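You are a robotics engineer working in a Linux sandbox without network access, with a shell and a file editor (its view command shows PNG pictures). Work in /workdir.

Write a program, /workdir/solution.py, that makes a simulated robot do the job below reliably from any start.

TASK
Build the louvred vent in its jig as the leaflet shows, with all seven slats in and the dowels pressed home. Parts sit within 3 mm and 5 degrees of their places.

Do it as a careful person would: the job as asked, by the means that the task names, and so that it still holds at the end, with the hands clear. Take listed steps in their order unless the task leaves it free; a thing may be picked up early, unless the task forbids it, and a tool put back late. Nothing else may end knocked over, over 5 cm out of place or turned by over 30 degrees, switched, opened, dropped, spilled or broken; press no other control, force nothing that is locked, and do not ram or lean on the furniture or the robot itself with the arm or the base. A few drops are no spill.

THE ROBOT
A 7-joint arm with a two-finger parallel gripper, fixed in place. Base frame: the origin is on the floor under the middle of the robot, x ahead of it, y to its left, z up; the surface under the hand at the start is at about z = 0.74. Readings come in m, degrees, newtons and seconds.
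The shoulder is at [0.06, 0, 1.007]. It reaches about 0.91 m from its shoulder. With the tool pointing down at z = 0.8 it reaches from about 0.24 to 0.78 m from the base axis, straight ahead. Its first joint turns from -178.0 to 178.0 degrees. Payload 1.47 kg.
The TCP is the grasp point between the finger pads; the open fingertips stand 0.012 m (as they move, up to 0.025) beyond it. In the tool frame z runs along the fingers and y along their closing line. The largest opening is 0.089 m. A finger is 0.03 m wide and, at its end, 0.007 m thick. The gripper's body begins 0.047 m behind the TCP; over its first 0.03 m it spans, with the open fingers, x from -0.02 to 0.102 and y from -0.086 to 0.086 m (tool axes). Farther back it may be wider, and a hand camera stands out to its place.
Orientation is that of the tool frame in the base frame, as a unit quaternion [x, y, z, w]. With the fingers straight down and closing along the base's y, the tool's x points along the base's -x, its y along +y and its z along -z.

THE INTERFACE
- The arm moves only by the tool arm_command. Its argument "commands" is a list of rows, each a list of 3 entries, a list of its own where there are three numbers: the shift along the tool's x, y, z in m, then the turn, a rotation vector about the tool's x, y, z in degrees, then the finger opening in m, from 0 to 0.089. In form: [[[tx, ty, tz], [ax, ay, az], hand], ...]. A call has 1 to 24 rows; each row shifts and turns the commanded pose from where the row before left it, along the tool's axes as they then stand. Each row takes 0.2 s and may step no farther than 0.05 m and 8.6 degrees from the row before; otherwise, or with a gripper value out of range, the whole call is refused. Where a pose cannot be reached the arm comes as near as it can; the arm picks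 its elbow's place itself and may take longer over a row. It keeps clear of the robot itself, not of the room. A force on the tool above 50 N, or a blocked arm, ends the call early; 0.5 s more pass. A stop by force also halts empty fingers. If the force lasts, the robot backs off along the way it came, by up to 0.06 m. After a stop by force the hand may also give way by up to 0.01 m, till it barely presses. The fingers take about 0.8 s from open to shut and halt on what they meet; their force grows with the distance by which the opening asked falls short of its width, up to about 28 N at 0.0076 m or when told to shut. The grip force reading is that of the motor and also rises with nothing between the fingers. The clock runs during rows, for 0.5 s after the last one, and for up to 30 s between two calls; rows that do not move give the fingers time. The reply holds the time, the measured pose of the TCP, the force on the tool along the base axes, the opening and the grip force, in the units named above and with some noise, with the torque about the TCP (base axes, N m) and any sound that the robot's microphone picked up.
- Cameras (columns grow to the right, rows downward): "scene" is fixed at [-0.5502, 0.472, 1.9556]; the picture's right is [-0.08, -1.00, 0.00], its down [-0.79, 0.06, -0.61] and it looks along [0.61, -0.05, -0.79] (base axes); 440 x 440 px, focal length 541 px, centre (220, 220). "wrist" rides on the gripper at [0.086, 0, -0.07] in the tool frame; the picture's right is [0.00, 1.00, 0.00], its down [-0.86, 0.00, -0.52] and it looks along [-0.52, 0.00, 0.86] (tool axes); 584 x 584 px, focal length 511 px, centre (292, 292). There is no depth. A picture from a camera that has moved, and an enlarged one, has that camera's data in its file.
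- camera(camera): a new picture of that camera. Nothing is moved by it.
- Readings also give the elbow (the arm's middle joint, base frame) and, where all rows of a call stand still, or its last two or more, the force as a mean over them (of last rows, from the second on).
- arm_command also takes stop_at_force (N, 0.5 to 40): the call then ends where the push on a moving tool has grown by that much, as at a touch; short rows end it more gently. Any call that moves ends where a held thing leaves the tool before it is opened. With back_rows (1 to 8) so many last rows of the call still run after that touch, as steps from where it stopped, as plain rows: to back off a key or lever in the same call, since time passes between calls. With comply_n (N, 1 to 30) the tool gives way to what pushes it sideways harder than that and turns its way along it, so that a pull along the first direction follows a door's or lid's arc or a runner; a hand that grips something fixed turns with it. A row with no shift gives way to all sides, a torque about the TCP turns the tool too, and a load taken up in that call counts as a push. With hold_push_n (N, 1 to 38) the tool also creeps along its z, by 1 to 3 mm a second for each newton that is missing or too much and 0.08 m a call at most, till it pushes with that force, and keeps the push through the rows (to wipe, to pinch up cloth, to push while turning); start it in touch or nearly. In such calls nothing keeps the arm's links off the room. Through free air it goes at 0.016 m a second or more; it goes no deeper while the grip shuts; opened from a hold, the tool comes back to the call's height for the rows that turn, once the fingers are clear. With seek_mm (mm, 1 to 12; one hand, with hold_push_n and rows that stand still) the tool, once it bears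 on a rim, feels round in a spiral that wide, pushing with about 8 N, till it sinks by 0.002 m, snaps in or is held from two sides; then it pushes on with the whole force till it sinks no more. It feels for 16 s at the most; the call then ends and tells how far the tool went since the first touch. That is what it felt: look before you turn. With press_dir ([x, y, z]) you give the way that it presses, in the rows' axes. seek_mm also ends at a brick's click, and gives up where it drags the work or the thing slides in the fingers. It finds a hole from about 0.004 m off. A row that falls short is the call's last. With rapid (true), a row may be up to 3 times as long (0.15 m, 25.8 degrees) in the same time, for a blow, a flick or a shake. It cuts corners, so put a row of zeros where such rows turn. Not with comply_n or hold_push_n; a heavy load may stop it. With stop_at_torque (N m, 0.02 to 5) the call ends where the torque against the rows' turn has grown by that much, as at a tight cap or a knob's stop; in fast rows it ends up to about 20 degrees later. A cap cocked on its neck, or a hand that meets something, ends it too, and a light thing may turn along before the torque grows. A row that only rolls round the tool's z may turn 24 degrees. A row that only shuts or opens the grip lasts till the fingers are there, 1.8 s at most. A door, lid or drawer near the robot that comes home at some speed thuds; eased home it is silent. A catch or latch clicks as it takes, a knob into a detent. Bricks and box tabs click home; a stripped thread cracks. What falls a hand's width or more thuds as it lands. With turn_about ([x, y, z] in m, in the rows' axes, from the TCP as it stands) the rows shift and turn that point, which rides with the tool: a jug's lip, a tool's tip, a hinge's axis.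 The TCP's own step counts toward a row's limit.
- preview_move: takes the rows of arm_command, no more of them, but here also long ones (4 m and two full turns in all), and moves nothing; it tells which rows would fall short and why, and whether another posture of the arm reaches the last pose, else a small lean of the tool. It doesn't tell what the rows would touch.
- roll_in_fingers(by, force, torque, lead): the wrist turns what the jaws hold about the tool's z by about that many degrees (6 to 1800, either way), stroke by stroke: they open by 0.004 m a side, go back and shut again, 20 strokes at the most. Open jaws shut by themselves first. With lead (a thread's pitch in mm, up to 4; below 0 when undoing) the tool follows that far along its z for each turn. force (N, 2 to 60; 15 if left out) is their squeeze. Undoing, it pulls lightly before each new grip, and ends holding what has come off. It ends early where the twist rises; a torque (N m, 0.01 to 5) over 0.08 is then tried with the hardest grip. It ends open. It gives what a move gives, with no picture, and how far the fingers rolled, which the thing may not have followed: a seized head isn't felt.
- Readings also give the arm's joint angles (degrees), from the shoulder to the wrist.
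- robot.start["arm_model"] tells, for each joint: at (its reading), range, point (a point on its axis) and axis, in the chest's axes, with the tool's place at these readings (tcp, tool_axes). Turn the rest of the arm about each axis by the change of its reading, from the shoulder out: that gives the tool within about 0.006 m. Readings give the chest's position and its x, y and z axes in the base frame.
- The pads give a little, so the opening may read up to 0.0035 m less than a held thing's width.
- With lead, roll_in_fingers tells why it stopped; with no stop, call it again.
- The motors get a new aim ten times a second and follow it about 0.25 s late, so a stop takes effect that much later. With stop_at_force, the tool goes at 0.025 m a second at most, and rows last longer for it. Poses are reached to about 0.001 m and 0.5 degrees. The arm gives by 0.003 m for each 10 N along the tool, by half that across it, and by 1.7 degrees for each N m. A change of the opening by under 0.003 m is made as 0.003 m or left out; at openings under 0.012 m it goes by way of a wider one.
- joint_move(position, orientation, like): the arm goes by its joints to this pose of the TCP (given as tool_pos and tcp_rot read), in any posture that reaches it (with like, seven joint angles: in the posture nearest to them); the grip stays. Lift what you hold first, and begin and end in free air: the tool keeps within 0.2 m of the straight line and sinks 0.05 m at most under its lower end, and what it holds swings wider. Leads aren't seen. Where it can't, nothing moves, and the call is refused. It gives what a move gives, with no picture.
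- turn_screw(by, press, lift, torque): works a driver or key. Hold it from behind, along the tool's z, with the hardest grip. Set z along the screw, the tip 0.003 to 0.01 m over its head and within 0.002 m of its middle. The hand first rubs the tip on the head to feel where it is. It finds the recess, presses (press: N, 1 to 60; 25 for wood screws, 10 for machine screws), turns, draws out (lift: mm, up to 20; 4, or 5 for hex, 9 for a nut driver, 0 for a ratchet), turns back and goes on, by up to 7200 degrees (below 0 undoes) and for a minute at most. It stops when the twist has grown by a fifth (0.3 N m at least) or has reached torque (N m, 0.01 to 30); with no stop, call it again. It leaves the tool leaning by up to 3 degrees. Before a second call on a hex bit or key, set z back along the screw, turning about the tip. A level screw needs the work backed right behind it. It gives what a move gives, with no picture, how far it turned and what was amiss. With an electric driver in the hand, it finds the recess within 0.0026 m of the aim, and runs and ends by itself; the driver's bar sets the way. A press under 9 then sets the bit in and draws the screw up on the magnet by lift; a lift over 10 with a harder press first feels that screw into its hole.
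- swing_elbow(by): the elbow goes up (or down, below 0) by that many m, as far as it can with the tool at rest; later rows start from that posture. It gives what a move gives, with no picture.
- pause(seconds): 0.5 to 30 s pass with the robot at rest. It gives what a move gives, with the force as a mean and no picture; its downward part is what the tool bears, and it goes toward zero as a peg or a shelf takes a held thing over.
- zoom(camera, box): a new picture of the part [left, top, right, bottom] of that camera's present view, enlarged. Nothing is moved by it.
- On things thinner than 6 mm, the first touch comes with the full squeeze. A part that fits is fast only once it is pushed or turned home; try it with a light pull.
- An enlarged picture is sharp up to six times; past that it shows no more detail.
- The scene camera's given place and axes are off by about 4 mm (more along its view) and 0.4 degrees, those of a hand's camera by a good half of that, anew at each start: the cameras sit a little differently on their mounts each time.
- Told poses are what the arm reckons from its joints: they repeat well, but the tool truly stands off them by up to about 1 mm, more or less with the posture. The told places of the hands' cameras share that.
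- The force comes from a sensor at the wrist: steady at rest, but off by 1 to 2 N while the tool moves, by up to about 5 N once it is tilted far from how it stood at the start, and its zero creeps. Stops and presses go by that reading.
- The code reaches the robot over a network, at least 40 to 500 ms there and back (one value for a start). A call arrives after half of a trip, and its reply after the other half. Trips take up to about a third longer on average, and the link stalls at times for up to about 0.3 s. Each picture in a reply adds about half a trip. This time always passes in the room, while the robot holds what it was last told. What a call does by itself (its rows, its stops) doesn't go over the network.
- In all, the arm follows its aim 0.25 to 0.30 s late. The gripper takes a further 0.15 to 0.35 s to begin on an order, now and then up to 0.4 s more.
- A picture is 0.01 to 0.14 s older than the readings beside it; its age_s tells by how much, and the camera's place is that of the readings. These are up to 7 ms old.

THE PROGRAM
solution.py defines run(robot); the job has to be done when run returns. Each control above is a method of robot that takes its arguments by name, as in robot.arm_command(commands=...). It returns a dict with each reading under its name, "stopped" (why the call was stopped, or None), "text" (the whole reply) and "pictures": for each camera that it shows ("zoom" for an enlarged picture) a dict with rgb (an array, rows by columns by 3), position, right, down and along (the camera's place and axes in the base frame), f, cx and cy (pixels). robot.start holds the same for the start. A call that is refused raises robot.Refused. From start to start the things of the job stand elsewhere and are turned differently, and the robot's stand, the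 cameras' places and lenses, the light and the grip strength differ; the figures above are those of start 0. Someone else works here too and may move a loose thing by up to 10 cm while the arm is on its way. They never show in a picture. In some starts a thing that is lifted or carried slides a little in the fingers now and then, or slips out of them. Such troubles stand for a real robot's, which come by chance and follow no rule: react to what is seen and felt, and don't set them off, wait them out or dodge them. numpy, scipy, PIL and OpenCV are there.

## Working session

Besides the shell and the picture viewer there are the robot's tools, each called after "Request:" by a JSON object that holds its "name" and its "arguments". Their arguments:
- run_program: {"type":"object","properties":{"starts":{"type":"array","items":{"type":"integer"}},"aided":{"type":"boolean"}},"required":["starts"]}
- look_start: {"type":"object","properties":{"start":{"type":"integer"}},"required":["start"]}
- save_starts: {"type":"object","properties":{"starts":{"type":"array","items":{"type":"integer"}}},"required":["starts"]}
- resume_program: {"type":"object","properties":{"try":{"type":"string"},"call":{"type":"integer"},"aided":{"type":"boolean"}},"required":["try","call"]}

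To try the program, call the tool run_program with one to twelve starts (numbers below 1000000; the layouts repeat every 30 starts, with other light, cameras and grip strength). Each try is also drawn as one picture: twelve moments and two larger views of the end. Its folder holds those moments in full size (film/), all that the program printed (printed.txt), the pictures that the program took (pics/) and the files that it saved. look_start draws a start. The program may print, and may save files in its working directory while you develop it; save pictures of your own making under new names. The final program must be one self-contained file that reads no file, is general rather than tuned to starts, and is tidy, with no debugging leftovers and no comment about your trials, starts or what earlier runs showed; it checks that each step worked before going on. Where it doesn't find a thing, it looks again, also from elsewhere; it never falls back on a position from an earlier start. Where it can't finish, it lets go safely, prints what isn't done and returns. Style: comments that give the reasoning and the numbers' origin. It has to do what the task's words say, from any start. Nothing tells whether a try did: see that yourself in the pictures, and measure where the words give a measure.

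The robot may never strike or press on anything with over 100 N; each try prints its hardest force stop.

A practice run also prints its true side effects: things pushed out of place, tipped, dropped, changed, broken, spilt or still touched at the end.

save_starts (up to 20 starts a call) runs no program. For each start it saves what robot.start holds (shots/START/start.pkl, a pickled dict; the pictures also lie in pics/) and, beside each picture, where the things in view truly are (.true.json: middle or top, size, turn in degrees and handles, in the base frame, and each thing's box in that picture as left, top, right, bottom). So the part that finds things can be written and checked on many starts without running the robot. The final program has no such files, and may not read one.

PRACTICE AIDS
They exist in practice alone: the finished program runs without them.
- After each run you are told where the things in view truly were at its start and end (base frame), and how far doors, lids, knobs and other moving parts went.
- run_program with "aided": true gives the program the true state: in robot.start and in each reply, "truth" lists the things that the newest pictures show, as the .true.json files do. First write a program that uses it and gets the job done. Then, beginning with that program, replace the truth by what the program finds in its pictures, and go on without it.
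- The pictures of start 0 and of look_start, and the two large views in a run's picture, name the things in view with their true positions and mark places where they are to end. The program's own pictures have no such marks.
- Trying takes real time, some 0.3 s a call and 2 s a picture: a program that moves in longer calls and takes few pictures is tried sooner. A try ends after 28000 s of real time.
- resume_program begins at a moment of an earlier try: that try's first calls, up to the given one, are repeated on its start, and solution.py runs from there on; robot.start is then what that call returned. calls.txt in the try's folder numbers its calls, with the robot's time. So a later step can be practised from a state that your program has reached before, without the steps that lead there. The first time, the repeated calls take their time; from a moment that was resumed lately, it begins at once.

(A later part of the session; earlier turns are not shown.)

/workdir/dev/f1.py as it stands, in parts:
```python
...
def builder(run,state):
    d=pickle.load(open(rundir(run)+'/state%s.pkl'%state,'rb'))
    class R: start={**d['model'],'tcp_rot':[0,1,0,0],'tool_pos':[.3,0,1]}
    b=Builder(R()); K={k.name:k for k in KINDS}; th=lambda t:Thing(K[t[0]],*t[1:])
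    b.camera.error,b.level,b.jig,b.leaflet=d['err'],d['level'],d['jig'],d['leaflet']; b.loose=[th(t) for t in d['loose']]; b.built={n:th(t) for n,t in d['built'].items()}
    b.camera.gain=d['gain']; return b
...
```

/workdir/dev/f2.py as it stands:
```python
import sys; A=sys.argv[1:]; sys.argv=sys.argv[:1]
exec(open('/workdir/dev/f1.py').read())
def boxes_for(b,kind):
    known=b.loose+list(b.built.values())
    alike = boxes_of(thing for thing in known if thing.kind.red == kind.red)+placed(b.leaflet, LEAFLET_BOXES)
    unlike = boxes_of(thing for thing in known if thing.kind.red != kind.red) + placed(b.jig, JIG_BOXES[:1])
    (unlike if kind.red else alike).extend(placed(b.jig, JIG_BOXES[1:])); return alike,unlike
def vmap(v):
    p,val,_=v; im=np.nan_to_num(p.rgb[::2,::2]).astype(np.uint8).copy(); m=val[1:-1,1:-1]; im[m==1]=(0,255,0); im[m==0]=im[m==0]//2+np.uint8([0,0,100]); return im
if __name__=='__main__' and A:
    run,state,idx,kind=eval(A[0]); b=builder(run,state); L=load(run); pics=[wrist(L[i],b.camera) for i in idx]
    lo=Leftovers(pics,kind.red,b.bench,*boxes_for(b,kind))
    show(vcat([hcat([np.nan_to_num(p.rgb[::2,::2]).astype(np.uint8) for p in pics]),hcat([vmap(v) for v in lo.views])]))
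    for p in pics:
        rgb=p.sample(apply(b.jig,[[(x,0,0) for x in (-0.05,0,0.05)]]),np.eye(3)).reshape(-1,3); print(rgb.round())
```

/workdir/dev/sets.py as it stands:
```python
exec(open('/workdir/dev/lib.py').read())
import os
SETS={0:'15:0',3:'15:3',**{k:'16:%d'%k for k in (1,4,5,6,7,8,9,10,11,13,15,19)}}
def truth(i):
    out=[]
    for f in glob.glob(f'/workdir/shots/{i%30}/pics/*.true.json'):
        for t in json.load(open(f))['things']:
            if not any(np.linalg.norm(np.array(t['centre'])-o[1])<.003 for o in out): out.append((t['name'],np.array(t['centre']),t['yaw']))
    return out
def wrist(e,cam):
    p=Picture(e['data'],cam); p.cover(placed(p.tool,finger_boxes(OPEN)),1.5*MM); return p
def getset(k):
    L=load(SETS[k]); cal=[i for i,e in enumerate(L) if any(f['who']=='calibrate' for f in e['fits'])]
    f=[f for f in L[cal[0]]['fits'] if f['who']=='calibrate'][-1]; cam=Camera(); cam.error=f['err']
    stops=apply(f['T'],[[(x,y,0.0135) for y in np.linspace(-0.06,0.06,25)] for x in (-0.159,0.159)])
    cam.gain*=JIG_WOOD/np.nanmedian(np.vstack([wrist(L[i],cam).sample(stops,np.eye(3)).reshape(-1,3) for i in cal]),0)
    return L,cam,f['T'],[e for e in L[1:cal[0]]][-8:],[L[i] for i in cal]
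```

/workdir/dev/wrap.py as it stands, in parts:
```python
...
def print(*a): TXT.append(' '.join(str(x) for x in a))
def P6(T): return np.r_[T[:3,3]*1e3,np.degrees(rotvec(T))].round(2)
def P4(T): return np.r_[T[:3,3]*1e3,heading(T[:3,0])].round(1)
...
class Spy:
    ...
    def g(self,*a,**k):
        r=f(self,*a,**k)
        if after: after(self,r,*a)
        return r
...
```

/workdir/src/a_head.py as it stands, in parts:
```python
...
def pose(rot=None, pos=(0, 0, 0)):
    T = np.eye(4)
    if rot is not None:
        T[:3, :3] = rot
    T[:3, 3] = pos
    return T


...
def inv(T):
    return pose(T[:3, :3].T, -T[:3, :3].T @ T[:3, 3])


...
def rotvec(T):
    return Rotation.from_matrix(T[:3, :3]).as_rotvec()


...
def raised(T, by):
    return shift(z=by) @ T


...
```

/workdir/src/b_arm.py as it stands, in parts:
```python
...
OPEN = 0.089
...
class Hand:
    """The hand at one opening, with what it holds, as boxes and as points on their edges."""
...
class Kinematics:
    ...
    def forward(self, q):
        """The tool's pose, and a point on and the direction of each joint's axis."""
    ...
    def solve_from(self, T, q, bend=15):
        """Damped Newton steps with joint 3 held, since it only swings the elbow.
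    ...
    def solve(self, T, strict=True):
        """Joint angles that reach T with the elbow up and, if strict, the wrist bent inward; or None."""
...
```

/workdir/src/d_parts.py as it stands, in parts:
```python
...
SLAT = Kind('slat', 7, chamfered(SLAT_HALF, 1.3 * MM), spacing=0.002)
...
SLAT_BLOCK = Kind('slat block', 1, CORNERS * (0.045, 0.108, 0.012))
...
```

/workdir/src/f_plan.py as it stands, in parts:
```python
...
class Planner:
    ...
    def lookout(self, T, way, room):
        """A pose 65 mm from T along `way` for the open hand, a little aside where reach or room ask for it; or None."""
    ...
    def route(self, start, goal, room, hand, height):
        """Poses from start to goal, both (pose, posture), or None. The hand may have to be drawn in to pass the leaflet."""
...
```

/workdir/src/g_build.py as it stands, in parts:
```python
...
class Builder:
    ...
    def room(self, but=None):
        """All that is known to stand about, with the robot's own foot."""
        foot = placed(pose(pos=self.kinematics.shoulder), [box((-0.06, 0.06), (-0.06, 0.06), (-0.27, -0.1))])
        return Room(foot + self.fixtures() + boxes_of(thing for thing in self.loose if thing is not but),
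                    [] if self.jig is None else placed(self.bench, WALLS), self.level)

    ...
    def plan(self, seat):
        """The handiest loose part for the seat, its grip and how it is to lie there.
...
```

```bash
cd /workdir && cat dev/f1.py | head -40; cat > /tmp/k1.py <<'EOF'
import sys; sys.argv=sys.argv[:1]
exec(open('/workdir/dev/f2.py').read())
b=builder('032_start40','state9_2.pkl')
k=b.kinematics
print([(t.kind.name,(t.pose[:3,3]*1e3).round(),t.stray) for t in b.loose if t.kind in (SLAT,SLAT_BLOCK)])
EOF
OMP_NUM_THREADS=1 python /tmp/k1.py
```

```text
exec(open('/workdir/dev/sets.py').read())
def builder(run,state):
    d=pickle.load(open(rundir(run)+'/state%s.pkl'%state,'rb'))
    class R: start={**d['model'],'tcp_rot':[0,1,0,0],'tool_pos':[.3,0,1]}
    b=Builder(R()); K={k.name:k for k in KINDS}; th=lambda t:Thing(K[t[0]],*t[1:])
    b.camera.error,b.level,b.jig,b.leaflet=d['err'],d['level'],d['jig'],d['leaflet']; b.loose=[th(t) for t in d['loose']]; b.built={n:th(t) for n,t in d['built'].items()}
    b.camera.gain=d['gain']; return b
if __name__=='__main__' and len(sys.argv)>1:
  _ls=Leftovers.search
  def _search(s,half,guesses,anywhere=True):
    r=_ls(s,half,guesses,anywhere); print('    leftovers',len(s.views),'pics cover %.2f'%r[1],None if r[0] is None else (P4(r[0]),r[0][2,:3].round(2))); return r
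  Leftovers.search=_search
  ims=[]
  for run,state,idx in eval(sys.argv[1]):
    b=builder(run,state); L=load(run); pics=[wrist(L[i],b.camera) for i in idx]
    [setattr(t,'stray',True) for t in b.loose if t.kind is list(STEPS.values())[state][0]]
    b.survey=lambda:[]; b.look_round_part=lambda k,T:[]
    t=time.time(); b.take_stock([t.kind for t in b.loose if t.stray] or PARTS,pics); print(run,'%.1f s'%(time.time()-t),len(b.loose))
    for th in b.loose:
        if th.stray:
            print('  ',th.kind.name,P4(th.pose),th.pose[2,:3].round(2),[n for n in STEPS if STEPS[n][0] is th.kind and 'jamb' in n and b.seat(n).guides(th.pose)])
            p=min(pics,key=lambda p:np.linalg.norm(p.pixels(th.pose[:3,3])-292)); ims.append(overlay(p,[(th.kind.outline,th.pose)]))
  show(hcat(ims))Traceback (most recent call last):
  File "/tmp/k1.py", line 3, in <module>
    b=builder('032_start40','state9_2.pkl')
  File "<string>", line 3, in builder
  File "<string>", line 6, in rundir
ValueError: invalid literal for int() with base 10: '032_start40'
```

```bash
cd /workdir && grep -n "def rundir" -A3 dev/sets.py; cat > /tmp/k1.py <<'EOF'
import sys; sys.argv=sys.argv[:1]
exec(open('/workdir/dev/f2.py').read())
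b=builder('32:40','9_2')
k=b.kinematics
print([(t.kind.name,(t.pose[:3,3]*1e3).round(),t.stray) for t in b.loose if t.kind in (SLAT,SLAT_BLOCK)])
b.arm.reply['joint angles']=[0,0,0,120,0,60,0]
class Stop(Exception): pass
seat=b.seat('slat 6')
th=[t for t in b.loose if t.kind is SLAT and t.stray][0]
def pick(thing,grip): print('pick',P6(grip.tool)); b.g=grip; b.th=thing
def set_down(T): print('set',P4(T)); b.th.pose=T; raise Stop
b.pick=pick; b.set_down=set_down
for i in range(2):
    try: b.plan(seat)
    except Stop: pass
    if i==0: T0=b.th.pose@b.g.tool; g0=b.g; P0=b.th.pose.copy()
    else:
        T=P0@b.g.tool; over=b.planner.lookout(T,P0[:3,:3]@b.g.way,b.room()); print(P6(over),k.solve(over,strict=False))
start=raised(T0,0.035); qs=k.solve(start,strict=False); print(qs)
qs=k.solve_from(start,[-2,50,-29,68,10,111,-17]); print(qs)
b.th.pose=P0
poses=b.planner.route((start,qs),(over,k.solve(over,strict=False)),b.room(),Hand(OPEN),0.06)
q=qs.copy()
for T in poses:
    # 7-joint damped least squares, as a model of the arm's own choice
    for _ in range(40):
        now,points,axes=k.forward(q); e=np.r_[T[:3,3]-now[:3,3],0.3*rotvec(T@inv(now))]
        J=np.vstack([np.cross(axes,now[:3,3]-points).T,0.3*axes.T]); q=q+np.degrees(np.linalg.solve(J.T@J+1e-4*np.eye(7),J.T@e))*0.5
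    print(P4(T),q.round())
print(P6(k.forward(np.array([56.1, 44.0, -44.3, 115.0, -25.5, 66.5, 126.1]))[0]))
EOF
OMP_NUM_THREADS=1 python /tmp/k1.py
```

```text
[('slat', array([ 567., -191.,  772.]), False), ('slat block', array([ 476., -168.,  751.]), False), ('slat', array([510.,  55., 781.]), True)]
pick [   5.36   23.87   -0.    -41.77 -100.84  100.84]
set [ 476.48 -168.23  823.4  -132.34]
pick [  3.68   0.    41.87 173.87  -0.   -46.59]
set [ 506.63 -175.45  771.9  -103.46]
[501.36 -64.29 827.08  78.01 -98.89  45.04] [ 15.3257  30.264    0.     112.84   -50.1345  81.4018 147.8464]
[-19.2169  46.8032   0.      68.7028  -4.3028 109.3044  -5.5032]
[ -1.4889  50.3216 -29.      68.4758  10.9364 110.1185 -17.0053]
[ 499.69 -173.79  950.72  -13.46] [ -3.  47. -30.  59.   9. 122. -18.]
[ 499.69 -173.79  950.72  -13.46] [ -3.  47. -30.  59.   9. 122. -18.]
[ 496.85 -171.71  952.12  -22.01] [ -0.  46. -32.  61.   8. 121. -12.]
[ 494.12 -169.52  952.09  -30.13] [  2.  46. -33.  63.   7. 120.  -7.]
[ 491.51 -167.22  952.46  -37.48] [  4.  45. -35.  65.   6. 119.  -2.]
[ 489.07 -164.81  956.45  -43.87] [  7.  45. -37.  66.   5. 119.   3.]
[ 486.83 -162.29  959.93  -49.22] [ 10.  44. -38.  68.   3. 118.   9.]
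[ 484.82 -159.67  962.84  -53.6 ] [ 12.  43. -40.  70.   2. 117.  14.]
[ 483.07 -156.93  965.13  -57.1 ] [ 15.  43. -42.  72.   0. 115.  19.]
[ 481.62 -154.05  966.74  -59.86] [ 18.  42. -43.  74.  -1. 114.  24.]
[ 480.48 -151.02  967.65  -62.  ] [ 21.  41. -45.  76.  -3. 112.  30.]
[ 479.68 -147.82  967.83  -63.64] [ 24.  41. -46.  79.  -4. 110.  35.]
[ 479.24 -144.42  967.28  -64.89] [ 27.  40. -48.  81.  -5. 108.  41.]
[ 479.16 -140.78  967.5   -65.85] [ 31.  39. -49.  84.  -7. 106.  46.]
[ 479.45 -136.86  968.61  -66.62] [ 34.  39. -51.  86.  -8. 104.  52.]
[ 480.1  -132.64  969.02  -67.3 ] [ 37.  38. -52.  89. -10. 102.  57.]
[ 481.12 -128.07  968.7   -68.  ] [ 41.  38. -54.  91. -12. 100.  63.]
[ 482.48 -123.1   967.67  -68.83] [ 44.  37. -55.  94. -13.  97.  69.]
[ 484.16 -117.7   965.95  -69.94] [ 48.  37. -57.  96. -14.  95.  75.]
[ 486.12 -111.81  963.56  -71.49] [ 51.  36. -58.  99. -16.  92.  81.]
[ 488.33 -105.4   960.54  -73.71] [ 55.  36. -60. 101. -17.  89.  87.]
[490.74 -98.43 956.94 -76.85] [ 59.  36. -61. 104. -19.  86.  94.]
[493.29 -90.86 952.83 -81.24] [ 62.  35. -63. 107. -20.  83. 100.]
[495.91 -82.67 948.27 -87.13] [ 66.  36. -64. 109. -21.  80. 106.]
[498.55 -73.82 943.33 -94.65] [ 70.  36. -65. 112. -23.  77. 113.]
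[ 501.36  -64.29  938.09 -103.46] [ 73.  36. -67. 115. -24.  74. 119.]
[ 501.36  -64.29  938.09 -103.46] [ 73.  36. -67. 115. -24.  74. 119.]
[ 501.36  -64.29  827.08 -103.46] [ 65.  47. -56. 116. -17.  63. 125.]
[491.79 -58.46 803.39  82.05 -91.54  40.51]
```

```bash
cd /workdir && sed -n 290,326p runs/032_start40/log.txt | cut -c1-200; sed -n 262,289p runs/032_start40/log.txt | cut -c1-200
```

```text
    call 284 t 612.6 F [0.4, -0.2, 2.0] M [-0.04, 0.09, -0.01] w 0.0072 
    call 285 t 615.2 F [0.1, -1.2, 0.3] M [0.13, 0.11, 0.06] w 0.0072 
  backed out True
    hold pic 64 True [ 0.09 -0.06 -0.27  0.  ]
    fit see_frame pic 64 d [ 1.54  0.86  0.13  0.    0.   -0.06] share 0.90 n 171
    call 289 t 619.6 F [0.0, -0.9, 0.5] M [0.12, 0.12, 0.05] w 0.0072 
    call 290 t 625.0 F [0.0, -0.6, 0.5] M [0.09, 0.11, 0.02] w 0.0072 
    call 291 t 626.1 F [0.1, -0.6, 0.7] M [0.09, 0.14, 0.02] w 0.0072 
    call 292 t 628.6 F [-1.9, -0.3, 3.9] M [-0.25, 0.09, -0.08] w 0.0072 
    hold pic 65 True [ 0.17  0.16 -0.56  0.07]
    seat error 29.7 0.6 0.8
  entered False aim (0, 0) drift [ 0.81 -1.17 -0.99 -0.04]
    call 294 t 629.7 F [0.8, -0.6, 1.4] M [0.1, 0.13, 0.01] w 0.0072 
    call 295 t 632.4 F [0.2, -0.7, 0.7] M [0.11, 0.16, 0.0] w 0.0072 
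  backed out True
    hold pic 66 True [ 0.04 -0.06 -0.12 -0.03]
    fit see_frame pic 66 d [ 1.48  0.84  0.53  0.    0.   -0.06] share 0.91 n 176
    call 298 t 635.7 F [0.8, -0.5, 0.8] M [0.09, 0.22, -0.04] w 0.0072 
    call 299 t 641.1 F [0.9, -0.4, 1.0] M [0.09, 0.11, -0.07] w 0.0072 
    call 300 t 642.2 F [1.0, -0.4, 1.0] M [0.1, 0.1, -0.06] w 0.0072 
    call 301 t 644.7 F [0.0, 0.0, 3.7] M [-0.11, 0.1, 0.01] w 0.0072 
    hold pic 67 True [ 0.03  0.11 -0.16 -0.03]
    seat error 29.5 2.0 0.7
  entered True aim (1.5, 0) drift [ 0.78 -1.41 -0.66 -0.05]
    at [448.2 121.  971.6  90.1] q [ 12 -13   2 131   7  61 -79] off [-0.25 -0.01  0.09]
    fit look_into_jig pic 68 d [-0.34  0.24  0.    0.    0.    0.11] share 0.67 n 186
    fit look_into_jig pic 68 d [-0.2   0.04  0.    0.    0.    0.02] share 0.90 n 195
  frame [('left jamb', array([ 0.2, 82.2, 23. ,  0.2])), ('right jamb', array([ -0.4, -82.2,  23. ,   0.3]))]
    fit see_seated pic 68 d [-0.   -0.01 -6.33 -0.   -0.    0.  ] share 0.17 n 12
    at [448.4  -2.6 971.6 -89.9] q [  1 -15   2 132  -6  64  96] off [ 0.05 -0.02 -0.38]
    fit look_into_jig pic 69 d [ 0.41 -0.59  0.    0.    0.   -0.15] share 0.96 n 206
    fit look_into_jig pic 69 d [ 0.28  0.2   0.    0.    0.   -0.25] share 0.90 n 250
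  frame [('left jamb', array([ 0.6, 81.6, 23. ,  0.1])), ('right jamb', array([ -0.1, -82.1,  23. ,   0. ]))]
    fit see_seated pic 69 d [ 0.   -0.   -1.12  0.    0.   -0.  ] share 0.12 n 8
Trouble: the slat 6 is not seen in its place.
  recover call 312 w 0.0888 [448.4  -2.6 972.  -89.8] [  1. -15.   2. 132.  -6.  64.  96.]
    call 316 t 669.8 F [-0.1, -0.6, -0.2] M [0.06, 0.02, -0.05] w 0.0888 
    call 259 t 559.7 F [0.7, 0.0, 3.3] M [0.1, -0.02, 0.11] w 0.0068 
    call 260 t 562.2 F [0.9, 0.7, 2.8] M [0.12, -0.03, 0.16] w 0.0068 
    hold pic 59 True [-0.02  0.03  0.02 -0.05]
    seat error 30.3 1.1 0.2
  entered True aim (0, 0) drift [ 1.17 -1.1  -1.24 -0.06]
    at [448.2 121.  971.6  90.1] q [ 14 -13   0 131   7  61 -79] off [ 0.03 -0.11  0.32]
    fit look_into_jig pic 60 d [ 0.06  0.16  0.    0.    0.   -0.02] share 0.67 n 186
    fit look_into_jig pic 60 d [-0.04  0.05  0.    0.    0.    0.04] share 0.95 n 203
  frame [('left jamb', array([ 0.5, 81.9, 23. ,  0.1])), ('right jamb', array([ -0.2, -82.3,  23. ,   0.3]))]
    fit see_seated pic 60 d [ 0.    0.    0.27 -0.    0.09 -0.  ] share 1.00 n 69
  checked, left 0.3
STEP 9 slat 6 call 267 t 574.3 real 679
    at [ 537.8 -185.1  875.2   77.7] q [ -30   19    0  109   25   62 -122] off [ 0.66  0.27 -0.39]
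    close see_part pic 61 [-1.35  1.66  0.    0.    0.   -0.68]
    call 272 t 585.9 F [0.3, 0.2, 1.4] M [-0.12, 0.08, -0.04] w 0.0168 
    call 274 t 589.4 F [0.4, 0.1, 0.7] M [-0.08, 0.09, -0.03] w 0.0068 
  picked slat grip [ -2.59   0.    38.28 176.39   0.    35.89] cost 0.46 w 0.0068
    at [ 431.8   73.3  854.5 -106.9] q [   3  -13   23  160  -87   35 -156] off [ 0.67 -0.02  0.05]
    hold pic 62 True [ 2.37 -0.05 -0.09  0.  ]
    fit see_frame pic 62 d [ 1.71  0.91  0.02  0.    0.   -0.1 ] share 0.96 n 190
    call 278 t 601.1 F [0.2, -0.8, 0.7] M [0.11, 0.14, 0.04] w 0.0068 
    call 279 t 606.6 F [-1.1, 0.7, 4.6] M [-0.09, -0.01, -0.05] w 0.0072 
    call 280 t 607.6 F [-0.9, 0.5, 4.4] M [-0.09, -0.04, -0.02] w 0.0072 
    call 281 t 609.8 F [-0.5, -0.4, 2.6] M [-0.07, 0.02, 0.03] w 0.0072 stopped in row 7: the force on the tool changed by as much as was aske
    call 282 t 611.4 F [-3.1, 2.2, 5.0] M [-0.16, 0.04, -0.05] w 0.0072 
    hold pic 63 True [ 0.74  0.31 -0.47  0.09]
    seat error 30.9 0.1 0.5
  entered False aim (0, 0) drift [ 0.82 -1.21 -1.18 -0.07]
```

```bash
cd /workdir && cat src/c_eyes.py | sed -n 1,330p
```

```text
# ---------------------------------------------------------------------------- seeing

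# Mixes of red, green and blue in which a thing stands out as brighter than what is round it.
WOOD = [(1.0, 0.0, -1.0)]             # any wood against the grey bench, the dark plate or its own shaded side
RED = [(1.4, -1.4, 0.0)]              # the frame's red wood, also against pale wood
PALE = WOOD + [(-0.9, 1.5, 0.0)]      # pale wood, also against red wood
LIT = [(0.7, 0.1, -0.35)]              # the lit top of a slat, even where the picture is overexposed
YELLOW = [(0.0, 1.6, -1.6)]
BRIGHT = [(0.3, 0.4, 0.3)]
DARK = [(-0.4, -0.5, -0.4)]
CONTRAST = 25.0            # a step of this many grey levels is more than grain or a soft shadow
TO_RADIANS = np.repeat([1, np.pi / 180], 3)


def shade_gain(brightness):
    """An edge in the shade is weaker by as much as the light is."""
    return 120 / np.clip(brightness, 50, 120)


def edge_points(a, b, out, face, back, spacing):
    """Rows of (point, direction, way out of the thing, normal to face the eye, normal to face away)."""
    length = np.linalg.norm(b - a)
    count = max(1, round(length / spacing))
    return [[a + (b - a) * (i + 0.5) / count, (b - a) / length, out, face, back] for i in range(count)]


def face_edges(outline, z, spacing=0.003):
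    """The rim of a level face: anticlockwise round the material, clockwise round a hole in it."""
    corners, up = np.c_[outline, np.full(len(outline), z)], np.array([0, 0, 1.0])
    return np.array([row for a, b in zip(corners, np.roll(corners, -1, 0))
                     for row in edge_points(a, b, np.cross(b - a, up) / np.linalg.norm(b - a), up, -up, spacing)])


def rectangle(x, y):
    return np.array([(x[0], y[0]), (x[1], y[0]), (x[1], y[1]), (x[0], y[1])])


def hole_edges(x, y, z, radius):
    angles = -np.linspace(0, 2 * np.pi, 20, endpoint=False)
    return face_edges(np.c_[np.cos(angles), np.sin(angles)] * radius / np.cos(np.pi / 20) + (x, y), z, radius)


def hull_edges(corners, spacing=0.003):
    """The edges of a convex body; each counts only while it lies on the body's outline."""
    hull, rows = ConvexHull(corners), []
    normals = hull.equations[:, :3]
    for i, triangle in enumerate(hull.simplices):
        for k, j in enumerate(hull.neighbors[i]):
            if normals[i] @ normals[j] < 0.9999:
                a, b = corners[np.delete(triangle, k)]
                rows += edge_points(a, b, normals[i] + normals[j], normals[i], normals[j], spacing)
    return np.array(rows)


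def crosswise(edges):
    return np.abs(edges[:, 1, 0]) < 0.75


def balanced(edges, times):
    """Only a long thing's few crosswise edges tell its place along itself, so they are counted several times."""
    return np.repeat(edges, np.where(crosswise(edges), times, 1), 0)


def moved(T, edges):
    edges = edges @ T[:3, :3].T
    edges[:, 0] += T[:3, 3]
    return edges


class Camera:
    """Holds how a camera truly sits against its told place, and the gains that undo its colour cast."""

    def __init__(self):
        self.error, self.gain = np.eye(4), np.ones(3)


class Picture:
    def __init__(self, data, camera):
        axes = np.array([data['right'], data['down'], data['along']]).T
        self.told = pose(Rotation.from_matrix(axes).as_matrix(), data['position'])
        self.camera, self.f = camera, data['f']
        self.middle = np.array([data['cx'], data['cy']]) - 0.5
        self.rgb = data['rgb'].astype(np.float32)

    @property
    def pose(self):
        return self.told @ self.camera.error

    @property
    def tool(self):
        """The wrist camera's place is told more finely than the tool's."""
        return self.told @ inv(WRIST_CAMERA)

    def pixels(self, points):
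        p = apply(inv(self.pose), points)
        return self.middle + self.f * p[..., :2] / np.maximum(p[..., 2:], 1e-3)

    def cover(self, boxes, margin):
        """Blank out what these boxes hide."""
        for B, half in boxes:
            points = box_outline([(B, half + margin)], 0.01)
            points = points[apply(inv(self.pose), points)[:, 2] > 0.005]
            if len(points) > 2:
                cv2.fillConvexPoly(self.rgb, cv2.convexHull(self.pixels(points).round().astype(np.int32)), (np.nan,) * 3)

    def sample(self, points, tint):
        """The tint's mixes at an array (rows by columns) of points in the room; NaN where they are not seen."""
        uv = np.clip(self.pixels(points), -9, 9999).astype(np.float32)
        return cv2.remap(self.rgb, uv, None, cv2.INTER_LINEAR, borderValue=(np.nan,) * 3) @ np.float32(
            tint * self.camera.gain).T

    def profiles(self, edges, offsets, tint, screens):
        """For each edge point in view, how far the tint drops at these offsets across the edge."""
        eye = self.pose[:3, 3]
        point, along, out, face, back = edges.transpose(1, 0, 2)
        distance = np.linalg.norm(point - eye, axis=1)
        ray = (point - eye) / distance[:, None]
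        across = np.cross(along, ray)
        size = np.linalg.norm(across, axis=1)
        uv = self.pixels(point)
        seen = (((face * ray).sum(1) < 0) & ((back * ray).sum(1) >= 0) & (size > 0.25)
                & ((uv > 0) & (uv < self.rgb.shape[1])).all(1))
        seen[seen] = first_hit(eye, ray[seen], screens) > distance[seen] - 1.5 * MM
        if not seen.any():
            return np.empty((0, 3)), np.empty((0, 3)), np.empty(0), np.empty((0, len(offsets)))
        across = (across * (np.sign((across * out).sum(1)) / np.maximum(size, 1e-9))[:, None])[seen]
        point, along, pixel = point[seen], along[seen], distance[seen] / self.f
        step = offsets[1] - offsets[0]
        blur = max(1.0, 0.8 * np.median(pixel) / step)
        pad = int(3 * blur + 0.5)
        line = point[:, None] + (offsets[0] + step * np.arange(-pad, len(offsets) + pad))[:, None] * across[:, None]
        values = np.mean([self.sample(line + k * 0.5 * MM * along[:, None], [*tint, *BRIGHT]) for k in (-1, 0, 1)], 0)
        drop = -gaussian_filter1d(values[..., :-1], blur, 1, order=1, truncate=3).min(2) * blur * np.sqrt(2 * np.pi)
        drop = (drop * shade_gain(maximum_filter1d(np.nan_to_num(values[..., -1]), 2 * pad + 1)))[:, pad:-pad]
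        keep = np.isfinite(drop[:, len(offsets) // 2])
        return point[keep], across[keep], pixel[keep], np.nan_to_num(drop[keep])


def fit(edges, guess, pictures, spread, tint=WOOD, screens=(), camera_spread=None):
    """Lay a thing's edges on the pictures.

    spread is how far the guess may be off along (m) and about (degrees) its own axes. With
    camera_spread the camera's mounting is adjusted as well. Returns the pose, the share of the
    edge points in view that lie on a clear edge, and their number.
    """
    sigma = np.r_[spread * TO_RADIANS, camera_spread * TO_RADIANS if camera_spread else np.zeros(6)]
    camera, mounting = pictures[0].camera, pictures[0].camera.error
    lever = np.linalg.norm(edges[:, 0], axis=1).max()
    reach = np.clip(2.5 * max(sigma[:3].max(), sigma[3:6].max() * lever, 2 * sigma[6:9].max()), 3 * MM, 0.03)
    draws = np.random.default_rng(0).normal(size=(1500, 12)) * (np.arange(1500) > 0)[:, None]
    x, T, scatter = np.zeros(12), guess, 1.0   # x counts in spreads
    reaches = [reach]
    while reaches[-1] > 2.5 * MM:
        reaches.append(reaches[-1] / 2)
    for stage, reach in enumerate(reaches + reaches[-1:] * 2):
        offsets = np.linspace(-reach, reach, 41)
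        slopes, pixels, drops = [], [], []
        for picture in pictures:
            point, across, pixel, drop = picture.profiles(moved(T, edges), offsets, tint, screens)
            twists = [np.c_[across @ F[:3, :3], np.cross(point - F[:3, 3], across) @ F[:3, :3]]
                      for F in (T, picture.pose)]
            slopes.append(np.c_[twists[0], -twists[1]] * sigma)
            pixels.append(pixel)
            drops.append(drop)
        slope, pixel, drop = np.vstack(slopes), np.concatenate(pixels), np.vstack(drops)
        if len(drop) < 8:
            camera.error = mounting
            return guess, 0.0, 0
        rows, step = np.arange(len(drop)), offsets[1] - offsets[0]
        change = np.zeros(12)
        if stage < len(reaches) - 1:
            # Far from the answer the nearest edge may be the wrong one, so try many poses first.
            reward = np.pad(gaussian_filter1d(np.tanh(drop / CONTRAST), 1.5), ((0, 0), (1, 1)))
            some = rows[::1 + len(rows) // 500]
            trials = draws * scatter
            at = np.clip(np.rint(trials @ slope[some].T / step).astype(int) + 21, 0, 42)
            change = trials[np.argmax(reward[some, at].mean(1) - 0.002 * ((x + trials) ** 2).sum(1))]
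            scatter /= 2
        expected = slope @ change
        near = np.maximum(reach / 5, 1.5 * pixel)
        peaks = np.pad((drop[:, 1:-1] >= drop[:, :-2]) & (drop[:, 1:-1] > drop[:, 2:]), ((0, 0), (1, 1)))
        merit = peaks * np.maximum(drop, 0) * np.exp(-0.5 * ((offsets - expected[:, None]) / near[:, None]) ** 2)
        at = np.clip(merit.argmax(1), 1, 39)
        before, top, after = (drop[rows, at + k] for k in (-1, 0, 1))
        found = offsets[at] + step * np.clip(0.5 * (after - before) / np.maximum(2 * top - before - after, 1e-6), -1, 1)
        clear = peaks[rows, at] * np.tanh(np.maximum(top, 0) / (2 * CONTRAST)) ** 2
        noise = np.maximum(0.6 * pixel, reach / 12)
        for _ in range(4):
            # Neighbours along an edge share their errors, so ten points count as one.
            weight = clear / (1 + ((found - slope @ change) / noise) ** 2) ** 2 / noise ** 2 / 10
            change = np.linalg.solve(slope.T @ (weight[:, None] * slope) + np.eye(12), slope.T @ (weight * found) - x)
        x += change
        T, camera.error = guess @ nudge(x[:6] * sigma[:6]), mounting @ nudge(x[6:] * sigma[6:])
    on_edge = (clear > 0.1) & (np.abs(found - slope @ change) < np.maximum(1.2 * pixel, 0.5 * MM))
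    return T, on_edge.mean(), int(on_edge.sum())


def fit_closely(edges, guess, picture, spread, tint, screens=()):
    """Like fit, but None unless the crosswise edges agree too; the long ones match anywhere along a thing."""
    sigma = spread * TO_RADIANS
    loosest = np.argmax(sigma * np.repeat([1, np.linalg.norm(edges[:, 0], axis=1).max()], 3))
    for off in (0, -1.5, 1.5):
        T = guess @ nudge(off * sigma * np.eye(6)[loosest])
        for _ in range(2):   # the second time the guess no longer pulls
            T, share, count = fit(edges, T, [picture], spread, tint, screens)
        _, ends_share, _ = fit(edges[crosswise(edges)], T, [picture], np.zeros(6), tint, screens)
        if share > 0.4 and count > 20 and (ends_share > 0.35 or not spread[0]):
            return T
    return None


class Grain:
    """The marks on a thing's top, noted while it lies at a known place, to know it by in later pictures."""

    def __init__(self, picture, T, half):
        x, y = np.meshgrid(*(np.arange(-h + 0.5 * MM, h - 0.5 * MM, 0.4 * MM) for h in half[:2]))
        points = np.dstack([x, y, np.full(x.shape, half[2])])
        marks = self.marks(picture, picture.pixels(apply(T, points)))
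        clear = np.abs(np.nan_to_num(marks)) > np.nanmedian(np.abs(marks))
        self.points, self.values = points[clear].astype(np.float32), marks[clear]

    @staticmethod
    @functools.lru_cache(2)
    def relief(picture):
        """The fine detail alone, which shade and colour cast leave as it is."""
        grey = np.log(picture.rgb.sum(2) + 30)
        return np.tanh((cv2.GaussianBlur(grey, (5, 5), 1.0) - cv2.GaussianBlur(grey, (11, 11), 2.5)) / 0.015)

    def marks(self, picture, pixels):
        return cv2.remap(self.relief(picture), np.clip(pixels, -9, 9999).astype(np.float32), None, cv2.INTER_LINEAR,
                         borderValue=np.nan)

    def locate(self, picture, guess, pivot):
        """Its pose, if it has at most slid along its x and z and swivelled about the pivot, and how well it matches."""
        rng, spread = np.random.default_rng(0), np.array([0.005, 0.0003, 0.009, 8])
        trials = np.vstack([rng.normal(size=(count, 4)) * [size, 1, size, size]
                            for count, size in ((6000, 1), (2000, 0.35), (500, 0.08))])
        some = rng.permutation(len(self.points))[:20000]
        if len(some) < 100:
            return guess, 0.0
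        in_view = np.isfinite(self.marks(picture, picture.pixels(apply(guess, self.points[some, None]))))[:, 0]
        some = some[in_view][:700]
        (x, y, z), values = (self.points[some] - np.float32(pivot)).T, self.values[some]
        if len(some) < 100:
            return guess, 0.0
        for scatter in (0.1, 0.07, 0.05, 0.03, 0.02, 0.01, 0):
            along, across, up, swivel = np.float32(trials * spread).T[..., None]
            c, s = np.cos(np.radians(swivel)), np.sin(np.radians(swivel))
            points = np.dstack([c * x + s * z + along, y + across, c * z - s * x + up])
            marks = self.marks(picture, picture.pixels(apply(guess @ shift(*pivot), points)))
            seen, marks = np.isfinite(marks), np.nan_to_num(marks)
            match = marks @ values / np.sqrt(((marks ** 2).sum(1) + 5) * (seen @ values ** 2 + 5))
            order = np.argsort(-match)
            trials = np.repeat(trials[order[:50]], 20, 0)
            # Half of the new trials step along differences of good ones, which follows a narrow ridge.
            trials[1::2] += rng.normal(size=(500, 4)) * scatter * np.array([1, 4, 1, 1])
            trials[2::2] += (rng.permutation(trials) - rng.permutation(trials))[2::2] * 0.7
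        along, across, up, swivel = trials[0] * spread
        return guess @ shift(*pivot) @ shift(along, 0, up) @ turn('y', swivel) @ shift(*-pivot), match[order[0]]


class Plan:
    """The pictures laid on one level. Edges at that height agree in all of them; others smear."""

    def __init__(self, pictures, frame, x, y, cell, tint=WOOD):
        self.frame, self.cell = frame @ shift(x[0], y[0]), cell
        columns, rows = np.meshgrid(np.arange(0, x[1] - x[0], cell), np.arange(0, y[1] - y[0], cell))
        points = apply(self.frame, np.dstack([columns, rows, 0 * rows]))
        self.slope, views = np.zeros((2,) + rows.shape, np.float32), np.zeros(rows.shape, np.float32)
        for picture in pictures:
            image = cv2.GaussianBlur(picture.sample(points, tint[:1])[..., 0], (3, 3), 0.7)
            slope = np.array([cv2.Sobel(image, cv2.CV_32F, 1, 0), cv2.Sobel(image, cv2.CV_32F, 0, 1)]) / 3
            size = np.hypot(*slope) + 1e-3
            views += np.isfinite(size)
            self.slope += np.nan_to_num(slope / size * np.tanh(size / (1.5 * CONTRAST)))
        self.slope /= np.maximum(views, 1)

    def search(self, edges, turns, count):
        """The best places of a face's rim, as (score, pose); the poses lie in the plan's level."""
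        half = int(np.linalg.norm(edges[:, 0, :2], axis=1).max() / self.cell) + 4
        size = [cv2.getOptimalDFTSize(n + half) for n in self.slope.shape[1:]]
        spectra = scipy.fft.rfft2(self.slope, size)
        best, best_turn = np.full(self.slope.shape[1:], -1.0), np.zeros(self.slope.shape[1:])
        for degrees in turns:
            turned = moved(turn('z', degrees), edges)
            column, row = np.rint(-turned[:, 0, :2] / self.cell).astype(int).T
            stencil = np.zeros([2] + size, np.float32)
            for axis in (0, 1):
                np.add.at(stencil[axis], (row, column), -turned[:, 2, axis] / len(edges))
            score = scipy.fft.irfft2((spectra * scipy.fft.rfft2(stencil)).sum(0), size)[:len(best), :best.shape[1]]
            best_turn[score > best] = degrees
            best = np.maximum(best, score)
        rows, columns = np.nonzero(best == cv2.dilate(best, np.ones((7, 7))))
        order = np.argsort(-best[rows, columns])[:count]
        return [(best[r, c], self.frame @ flat(c * self.cell, r * self.cell, 0, best_turn[r, c]))
                for r, c in zip(rows[order], columns[order])]
```

```bash
cd /workdir && cat dev/h2.py; python dev/h2.py '[(40,58),(40,59),(40,62),(40,63),(40,64),(40,67)]' 3 1.0 None 32
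```

```text
exec(open('/workdir/dev/ov.py').read().split("if __name__")[0])
items=eval(sys.argv[1]); c=int(sys.argv[2]); k=float(sys.argv[3]); crop=eval(sys.argv[4]); run=sys.argv[5] if len(sys.argv)>5 else '17'
ims=[]
for s,i in items:
    L=load('%s:%d'%(run,s)); e=dict(L[i])
    im=draw(e,k,crop); cv2.putText(im,'%d:%d'%(s,i),(5,20),0,.6,(255,255,0),2); ims.append(im)
while len(ims)%c: ims.append(ims[0]*0)
show(vcat([hcat(ims[i:i+c]) for i in range(0,len(ims),c)]))
```

View /workdir/pics/v.png

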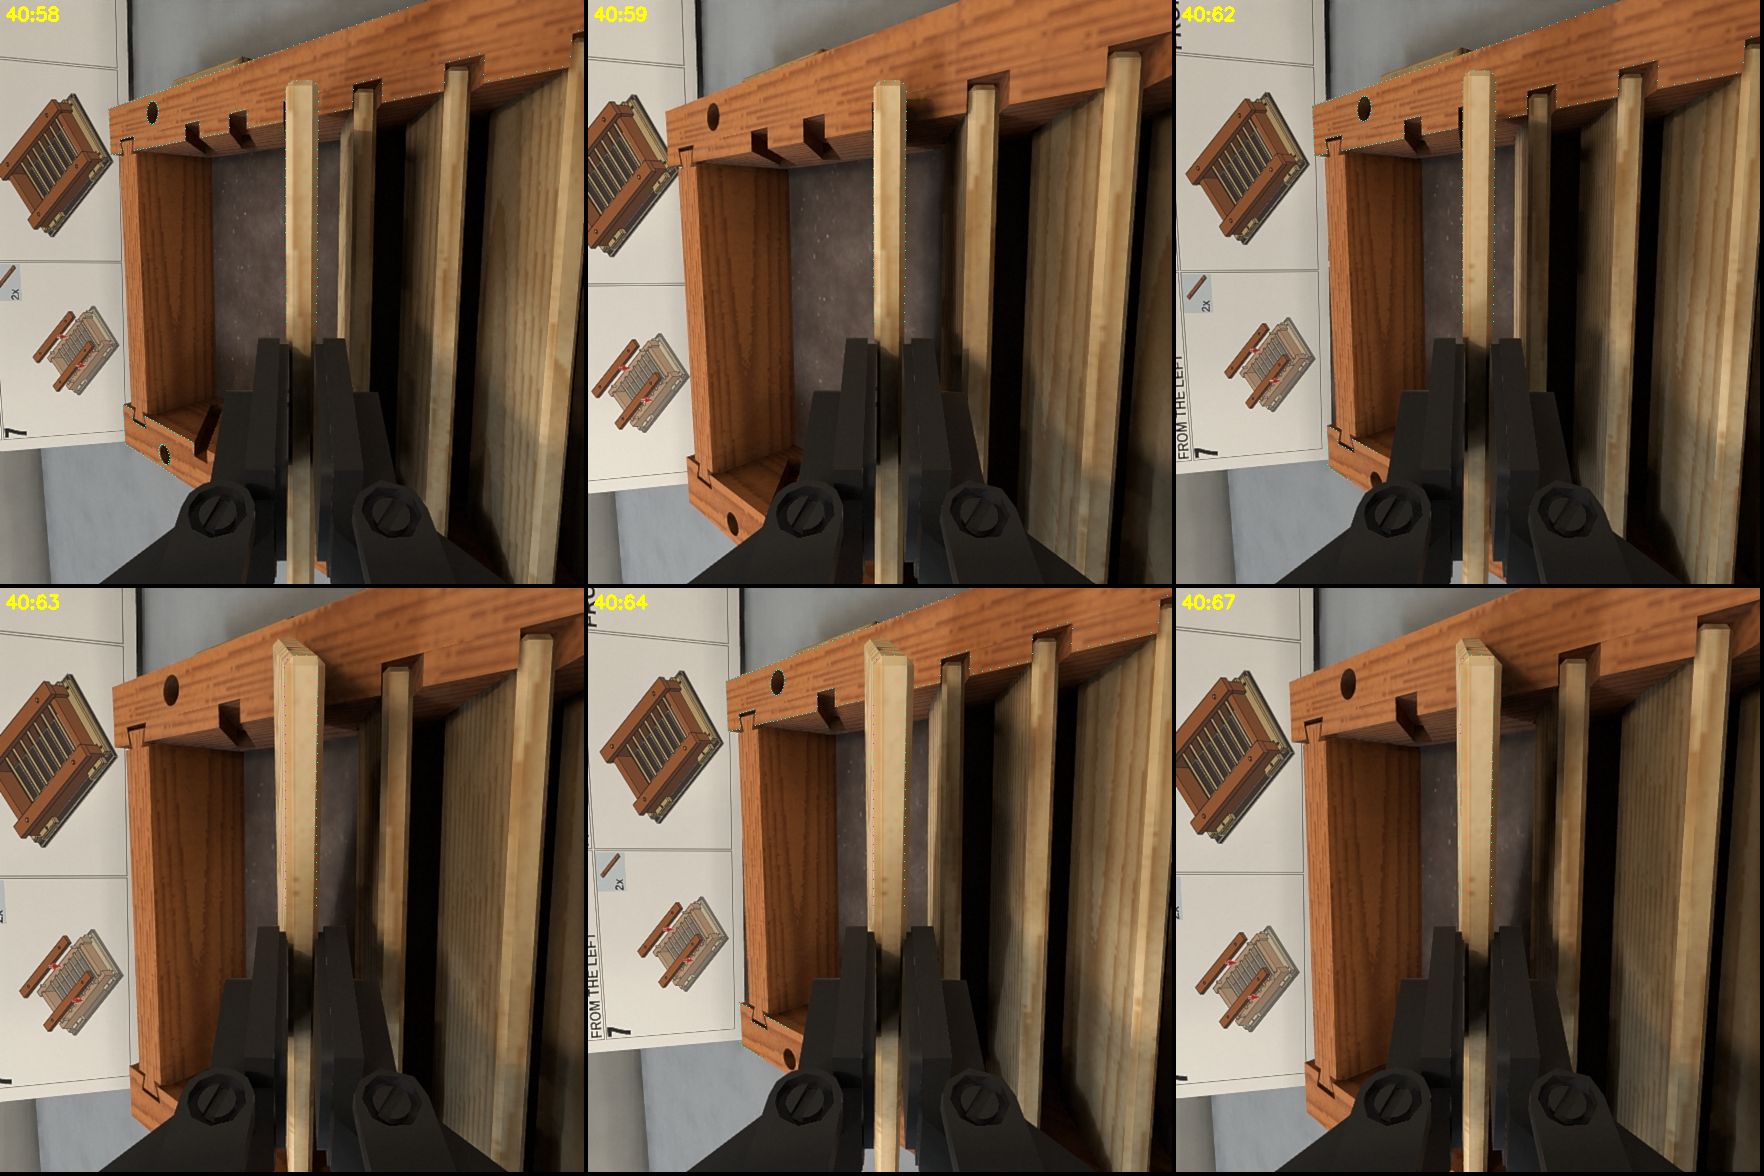

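```bash
cd /workdir && cat /tmp/c5.py; cat dev/sets.py | head -30; grep -n "SLAT" src/d_parts.py; sed -n '/^class Kind/,/^class Thing/p' src/d_parts.py
```

```text
import sys; RUNS=sys.argv[1:]; sys.argv=sys.argv[:1]
exec(open('/workdir/dev/f2.py').read())
exec(open('/workdir/dev/ov.py').read().split('if __name__')[0].split('read())')[1])
for run in RUNS:
    L=load(run); 
    try: b=builder(run,4)
    except Exception as e: print(run,'no state'); continue
    screens=b.fixtures(); hp=None; out=''
    for n,e in enumerate(L):
        fs=[f for f in e['fits'] if f['who'] in('see_hold','see_part') and f['tint'] is not None and len(f['tint'])==3]
        if not fs: continue
        f=fs[0]; p=getpic(e,fs[-1])
        if f['who']=='see_part':
            T=fit_closely(SLAT.close,f['guess'],p,f['spread'],SLAT.tint,f['screens']); hp=None
            out+='\n  part %d %s'%(n,None if T is None else P6(inv(f['T'])@T)[[0,1,5]]); continue
        pv=-(f['edges'][:,0].max(0)+f['edges'][:,0].min(0))/2
        if hp is None: hp=h0=inv(p.tool)@f['guess']
        r=None
        for k,(a,d,s) in enumerate([(3,4,2),(4,6,6)]):
            r=fit_closely(moved(shift(*-pv),SLAT.close),p.tool@hp,p,[a*MM,.5*MM,d*MM,.2,s,.2],SLAT.tint,screens)
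            if r is not None: break
        if r is not None: hp=inv(p.tool)@r
        out+=' |%d%s %s'%(n,'!'*k,'None' if r is None else '%.1f %.1f %.1f'%tuple(P6(inv(h0)@hp)[[0,2,4]]))
    print(run,out)
exec(open('/workdir/dev/lib.py').read())
import os
SETS={0:'15:0',3:'15:3',**{k:'16:%d'%k for k in (1,4,5,6,7,8,9,10,11,13,15,19)}}
def truth(i):
    out=[]
    for f in glob.glob(f'/workdir/shots/{i%30}/pics/*.true.json'):
        for t in json.load(open(f))['things']:
            if not any(np.linalg.norm(np.array(t['centre'])-o[1])<.003 for o in out): out.append((t['name'],np.array(t['centre']),t['yaw']))
    return out
def wrist(e,cam):
    p=Picture(e['data'],cam); p.cover(placed(p.tool,finger_boxes(OPEN)),1.5*MM); return p
def getset(k):
    L=load(SETS[k]); cal=[i for i,e in enumerate(L) if any(f['who']=='calibrate' for f in e['fits'])]
    f=[f for f in L[cal[0]]['fits'] if f['who']=='calibrate'][-1]; cam=Camera(); cam.error=f['err']
    stops=apply(f['T'],[[(x,y,0.0135) for y in np.linspace(-0.06,0.06,25)] for x in (-0.159,0.159)])
    cam.gain*=JIG_WOOD/np.nanmedian(np.vstack([wrist(L[i],cam).sample(stops,np.eye(3)).reshape(-1,3) for i in cal]),0)
    return L,cam,f['T'],[e for e in L[1:cal[0]]][-8:],[L[i] for i in cal]
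87:JAMB_HALF, SLAT_HALF = (0.15, 0.012, 0.023), (0.0765, 0.0035, 0.025)
95:SLAT = Kind('slat', 7, chamfered(SLAT_HALF, 1.3 * MM), spacing=0.002)
96:SLAT.tint = LIT + PALE
97:SLAT_TOP = SLAT.edges[SLAT.edges[:, 0, 2] > 0.018]   # what shows of it between its neighbours
98:SLAT_UPRIGHT = np.abs(SLAT.edges[:, 1, 2]) > 0.9
99:SLAT.close = np.vstack([SLAT.edges[SLAT_UPRIGHT],
100:                        balanced(SLAT.edges[~SLAT_UPRIGHT & (crosswise(SLAT.edges) | (SLAT.edges[:, 0, 2] > 0))], 8)])
102:SLAT_CREASE = (SLAT.close[:, 3, 2] > 0.7) & (np.abs(SLAT.close[:, 4, 0]) > 0.99)
103:SLAT.close[SLAT_CREASE, 4] = -SLAT.close[SLAT_CREASE, 3]
104:SLAT_BLOCK = Kind('slat block', 1, CORNERS * (0.045, 0.108, 0.012))
106:PARTS = [*JAMBS.values(), STRIP, RAIL, SLAT, DOWEL]
107:KINDS = PARTS + [SLAT_BLOCK, DOWEL_BLOCK]
class Kind:
    """A sort of thing. The corners span its body; top holds the edges of a top face that stands out from the sides."""

    def __init__(self, name, count, corners, red=False, top=None, twins=HALF_TURNS, spacing=0.003):
        self.name, self.count, self.half, self.red = name, count, corners.max(0), red
        self.twins = twins   # the turns after which it is the same again
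        self.tint = RED if red else PALE
        self.outline = hull_edges(corners, spacing)
        self.edges = self.outline if top is None else np.vstack([top, self.outline[self.outline[:, 3, 2] < 0.99]])
        self.close = balanced(self.edges, 2)   # the edges for close pictures
        self.points = box_outline([(np.eye(4), self.half)], 0.006)


JAMB_HALF, SLAT_HALF = (0.15, 0.012, 0.023), (0.0765, 0.0035, 0.025)
JAMBS = {side: Kind(name, 1, CORNERS * JAMB_HALF, True, jamb_top(side), twins=[np.eye(4)])
         for side, name in ((1, 'left jamb'), (-1, 'right jamb'))}
JAMB_SIDES = {kind: side for side, kind in JAMBS.items()}
RAIL = Kind('end rail', 2, np.vstack([CORNERS * half for half in (
    (0.0681, 0.009, 0.023), (0.0696, 0.009, 0.019), (0.0751, 0.0057, 0.023), (0.0766, 0.0072, 0.019))]), True, rail_top())
STRIP = Kind('cover strip', 2, CORNERS * (0.15, 0.017, 0.007), True, strip_top())
DOWEL = Kind('dowel', 4, dowel_corners(), spacing=0.001)
SLAT = Kind('slat', 7, chamfered(SLAT_HALF, 1.3 * MM), spacing=0.002)
SLAT.tint = LIT + PALE
SLAT_TOP = SLAT.edges[SLAT.edges[:, 0, 2] > 0.018]   # what shows of it between its neighbours
SLAT_UPRIGHT = np.abs(SLAT.edges[:, 1, 2]) > 0.9
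SLAT.close = np.vstack([SLAT.edges[SLAT_UPRIGHT],
                        balanced(SLAT.edges[~SLAT_UPRIGHT & (crosswise(SLAT.edges) | (SLAT.edges[:, 0, 2] > 0))], 8)])
# The crease between its lit top and its darker end grain shows even where it is not on the outline.
SLAT_CREASE = (SLAT.close[:, 3, 2] > 0.7) & (np.abs(SLAT.close[:, 4, 0]) > 0.99)
SLAT.close[SLAT_CREASE, 4] = -SLAT.close[SLAT_CREASE, 3]
SLAT_BLOCK = Kind('slat block', 1, CORNERS * (0.045, 0.108, 0.012))
DOWEL_BLOCK = Kind('dowel block', 1, CORNERS * (0.075, 0.02, 0.01))
PARTS = [*JAMBS.values(), STRIP, RAIL, SLAT, DOWEL]
KINDS = PARTS + [SLAT_BLOCK, DOWEL_BLOCK]

# The jig: side blocks, and end stops with a filler between the jambs. Its screw heads lie flush
# with the blocks and look the same from all sides, so they serve to measure the camera's mounting.
JIG_BOXES = ([box((-0.165, 0.165), (-0.110, 0.110), (-PLATE, 0))]
             + [box((a * 0.080, a * 0.140), (b * 0.095, b * 0.113), (0, 0.0135)) for a in (-1, 1) for b in (-1, 1)]
             + [box((a * 0.151, a * 0.167), (-0.099, 0.099), (0, 0.0135)) for a in (-1, 1)]
             + [box((a * 0.140, a * 0.151), (-0.069, 0.069), (0, 0.0135)) for a in (-1, 1)])
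END_STOP = np.array([(0.140, -0.069), (0.151, -0.069), (0.151, -0.099), (0.167, -0.099), (0.167, 0.099),
                     (0.151, 0.099), (0.151, 0.069), (0.140, 0.069)])
JIG_RIMS = np.vstack([face_edges(END_STOP, 0), face_edges(-END_STOP, 0),
                      all_corners(face_edges(rectangle((0.080, 0.140), (0.095, 0.113)), 0))])
JIG_RIM_Z = 0.012
JIG_SCREWS = all_corners(np.vstack([hole_edges(x, y, 0.0135, 0.0034) for x, y in ((0.159, 0.082), (0.110, 0.104))]))

JIG_WOOD = np.array([205, 180, 135])   # the end stops' colour, to which the pictures are balanced

# The jig is fixed to a bench in a corner of the room. In the jig's frame, as measured in pictures from above:
BENCH = ((-0.205, 0.485), (-0.62, 0.62))
WALLS = [box((0.49, 0.7), (-0.8, 1.2), (0, 0.9)), box((-0.8, 0.5), (-0.8, -0.63), (0, 0.9))]
AREA = ((-0.28, 0.48), (-0.62, 0.66))   # where to search; things may stick out over the free edges

# The leaflet is an A3 sheet on an easel; its frame lies in the middle of its foot, x to the back.
SHEET = turn('y', -60)
LEAFLET_EDGES = moved(SHEET, face_edges(rectangle((0, 0.3), (-0.21, 0.21)), 0))
LEAFLET_BOXES = (placed(SHEET, [box((0, 0.305), (-0.212, 0.212), (-0.01, 0.002))])
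                 + [box((0.15, 0.2), (-0.212, 0.212), (-0.004, 0.265)), box((0, 0.2), (-0.212, 0.212), (-0.004, 0.004))])
```

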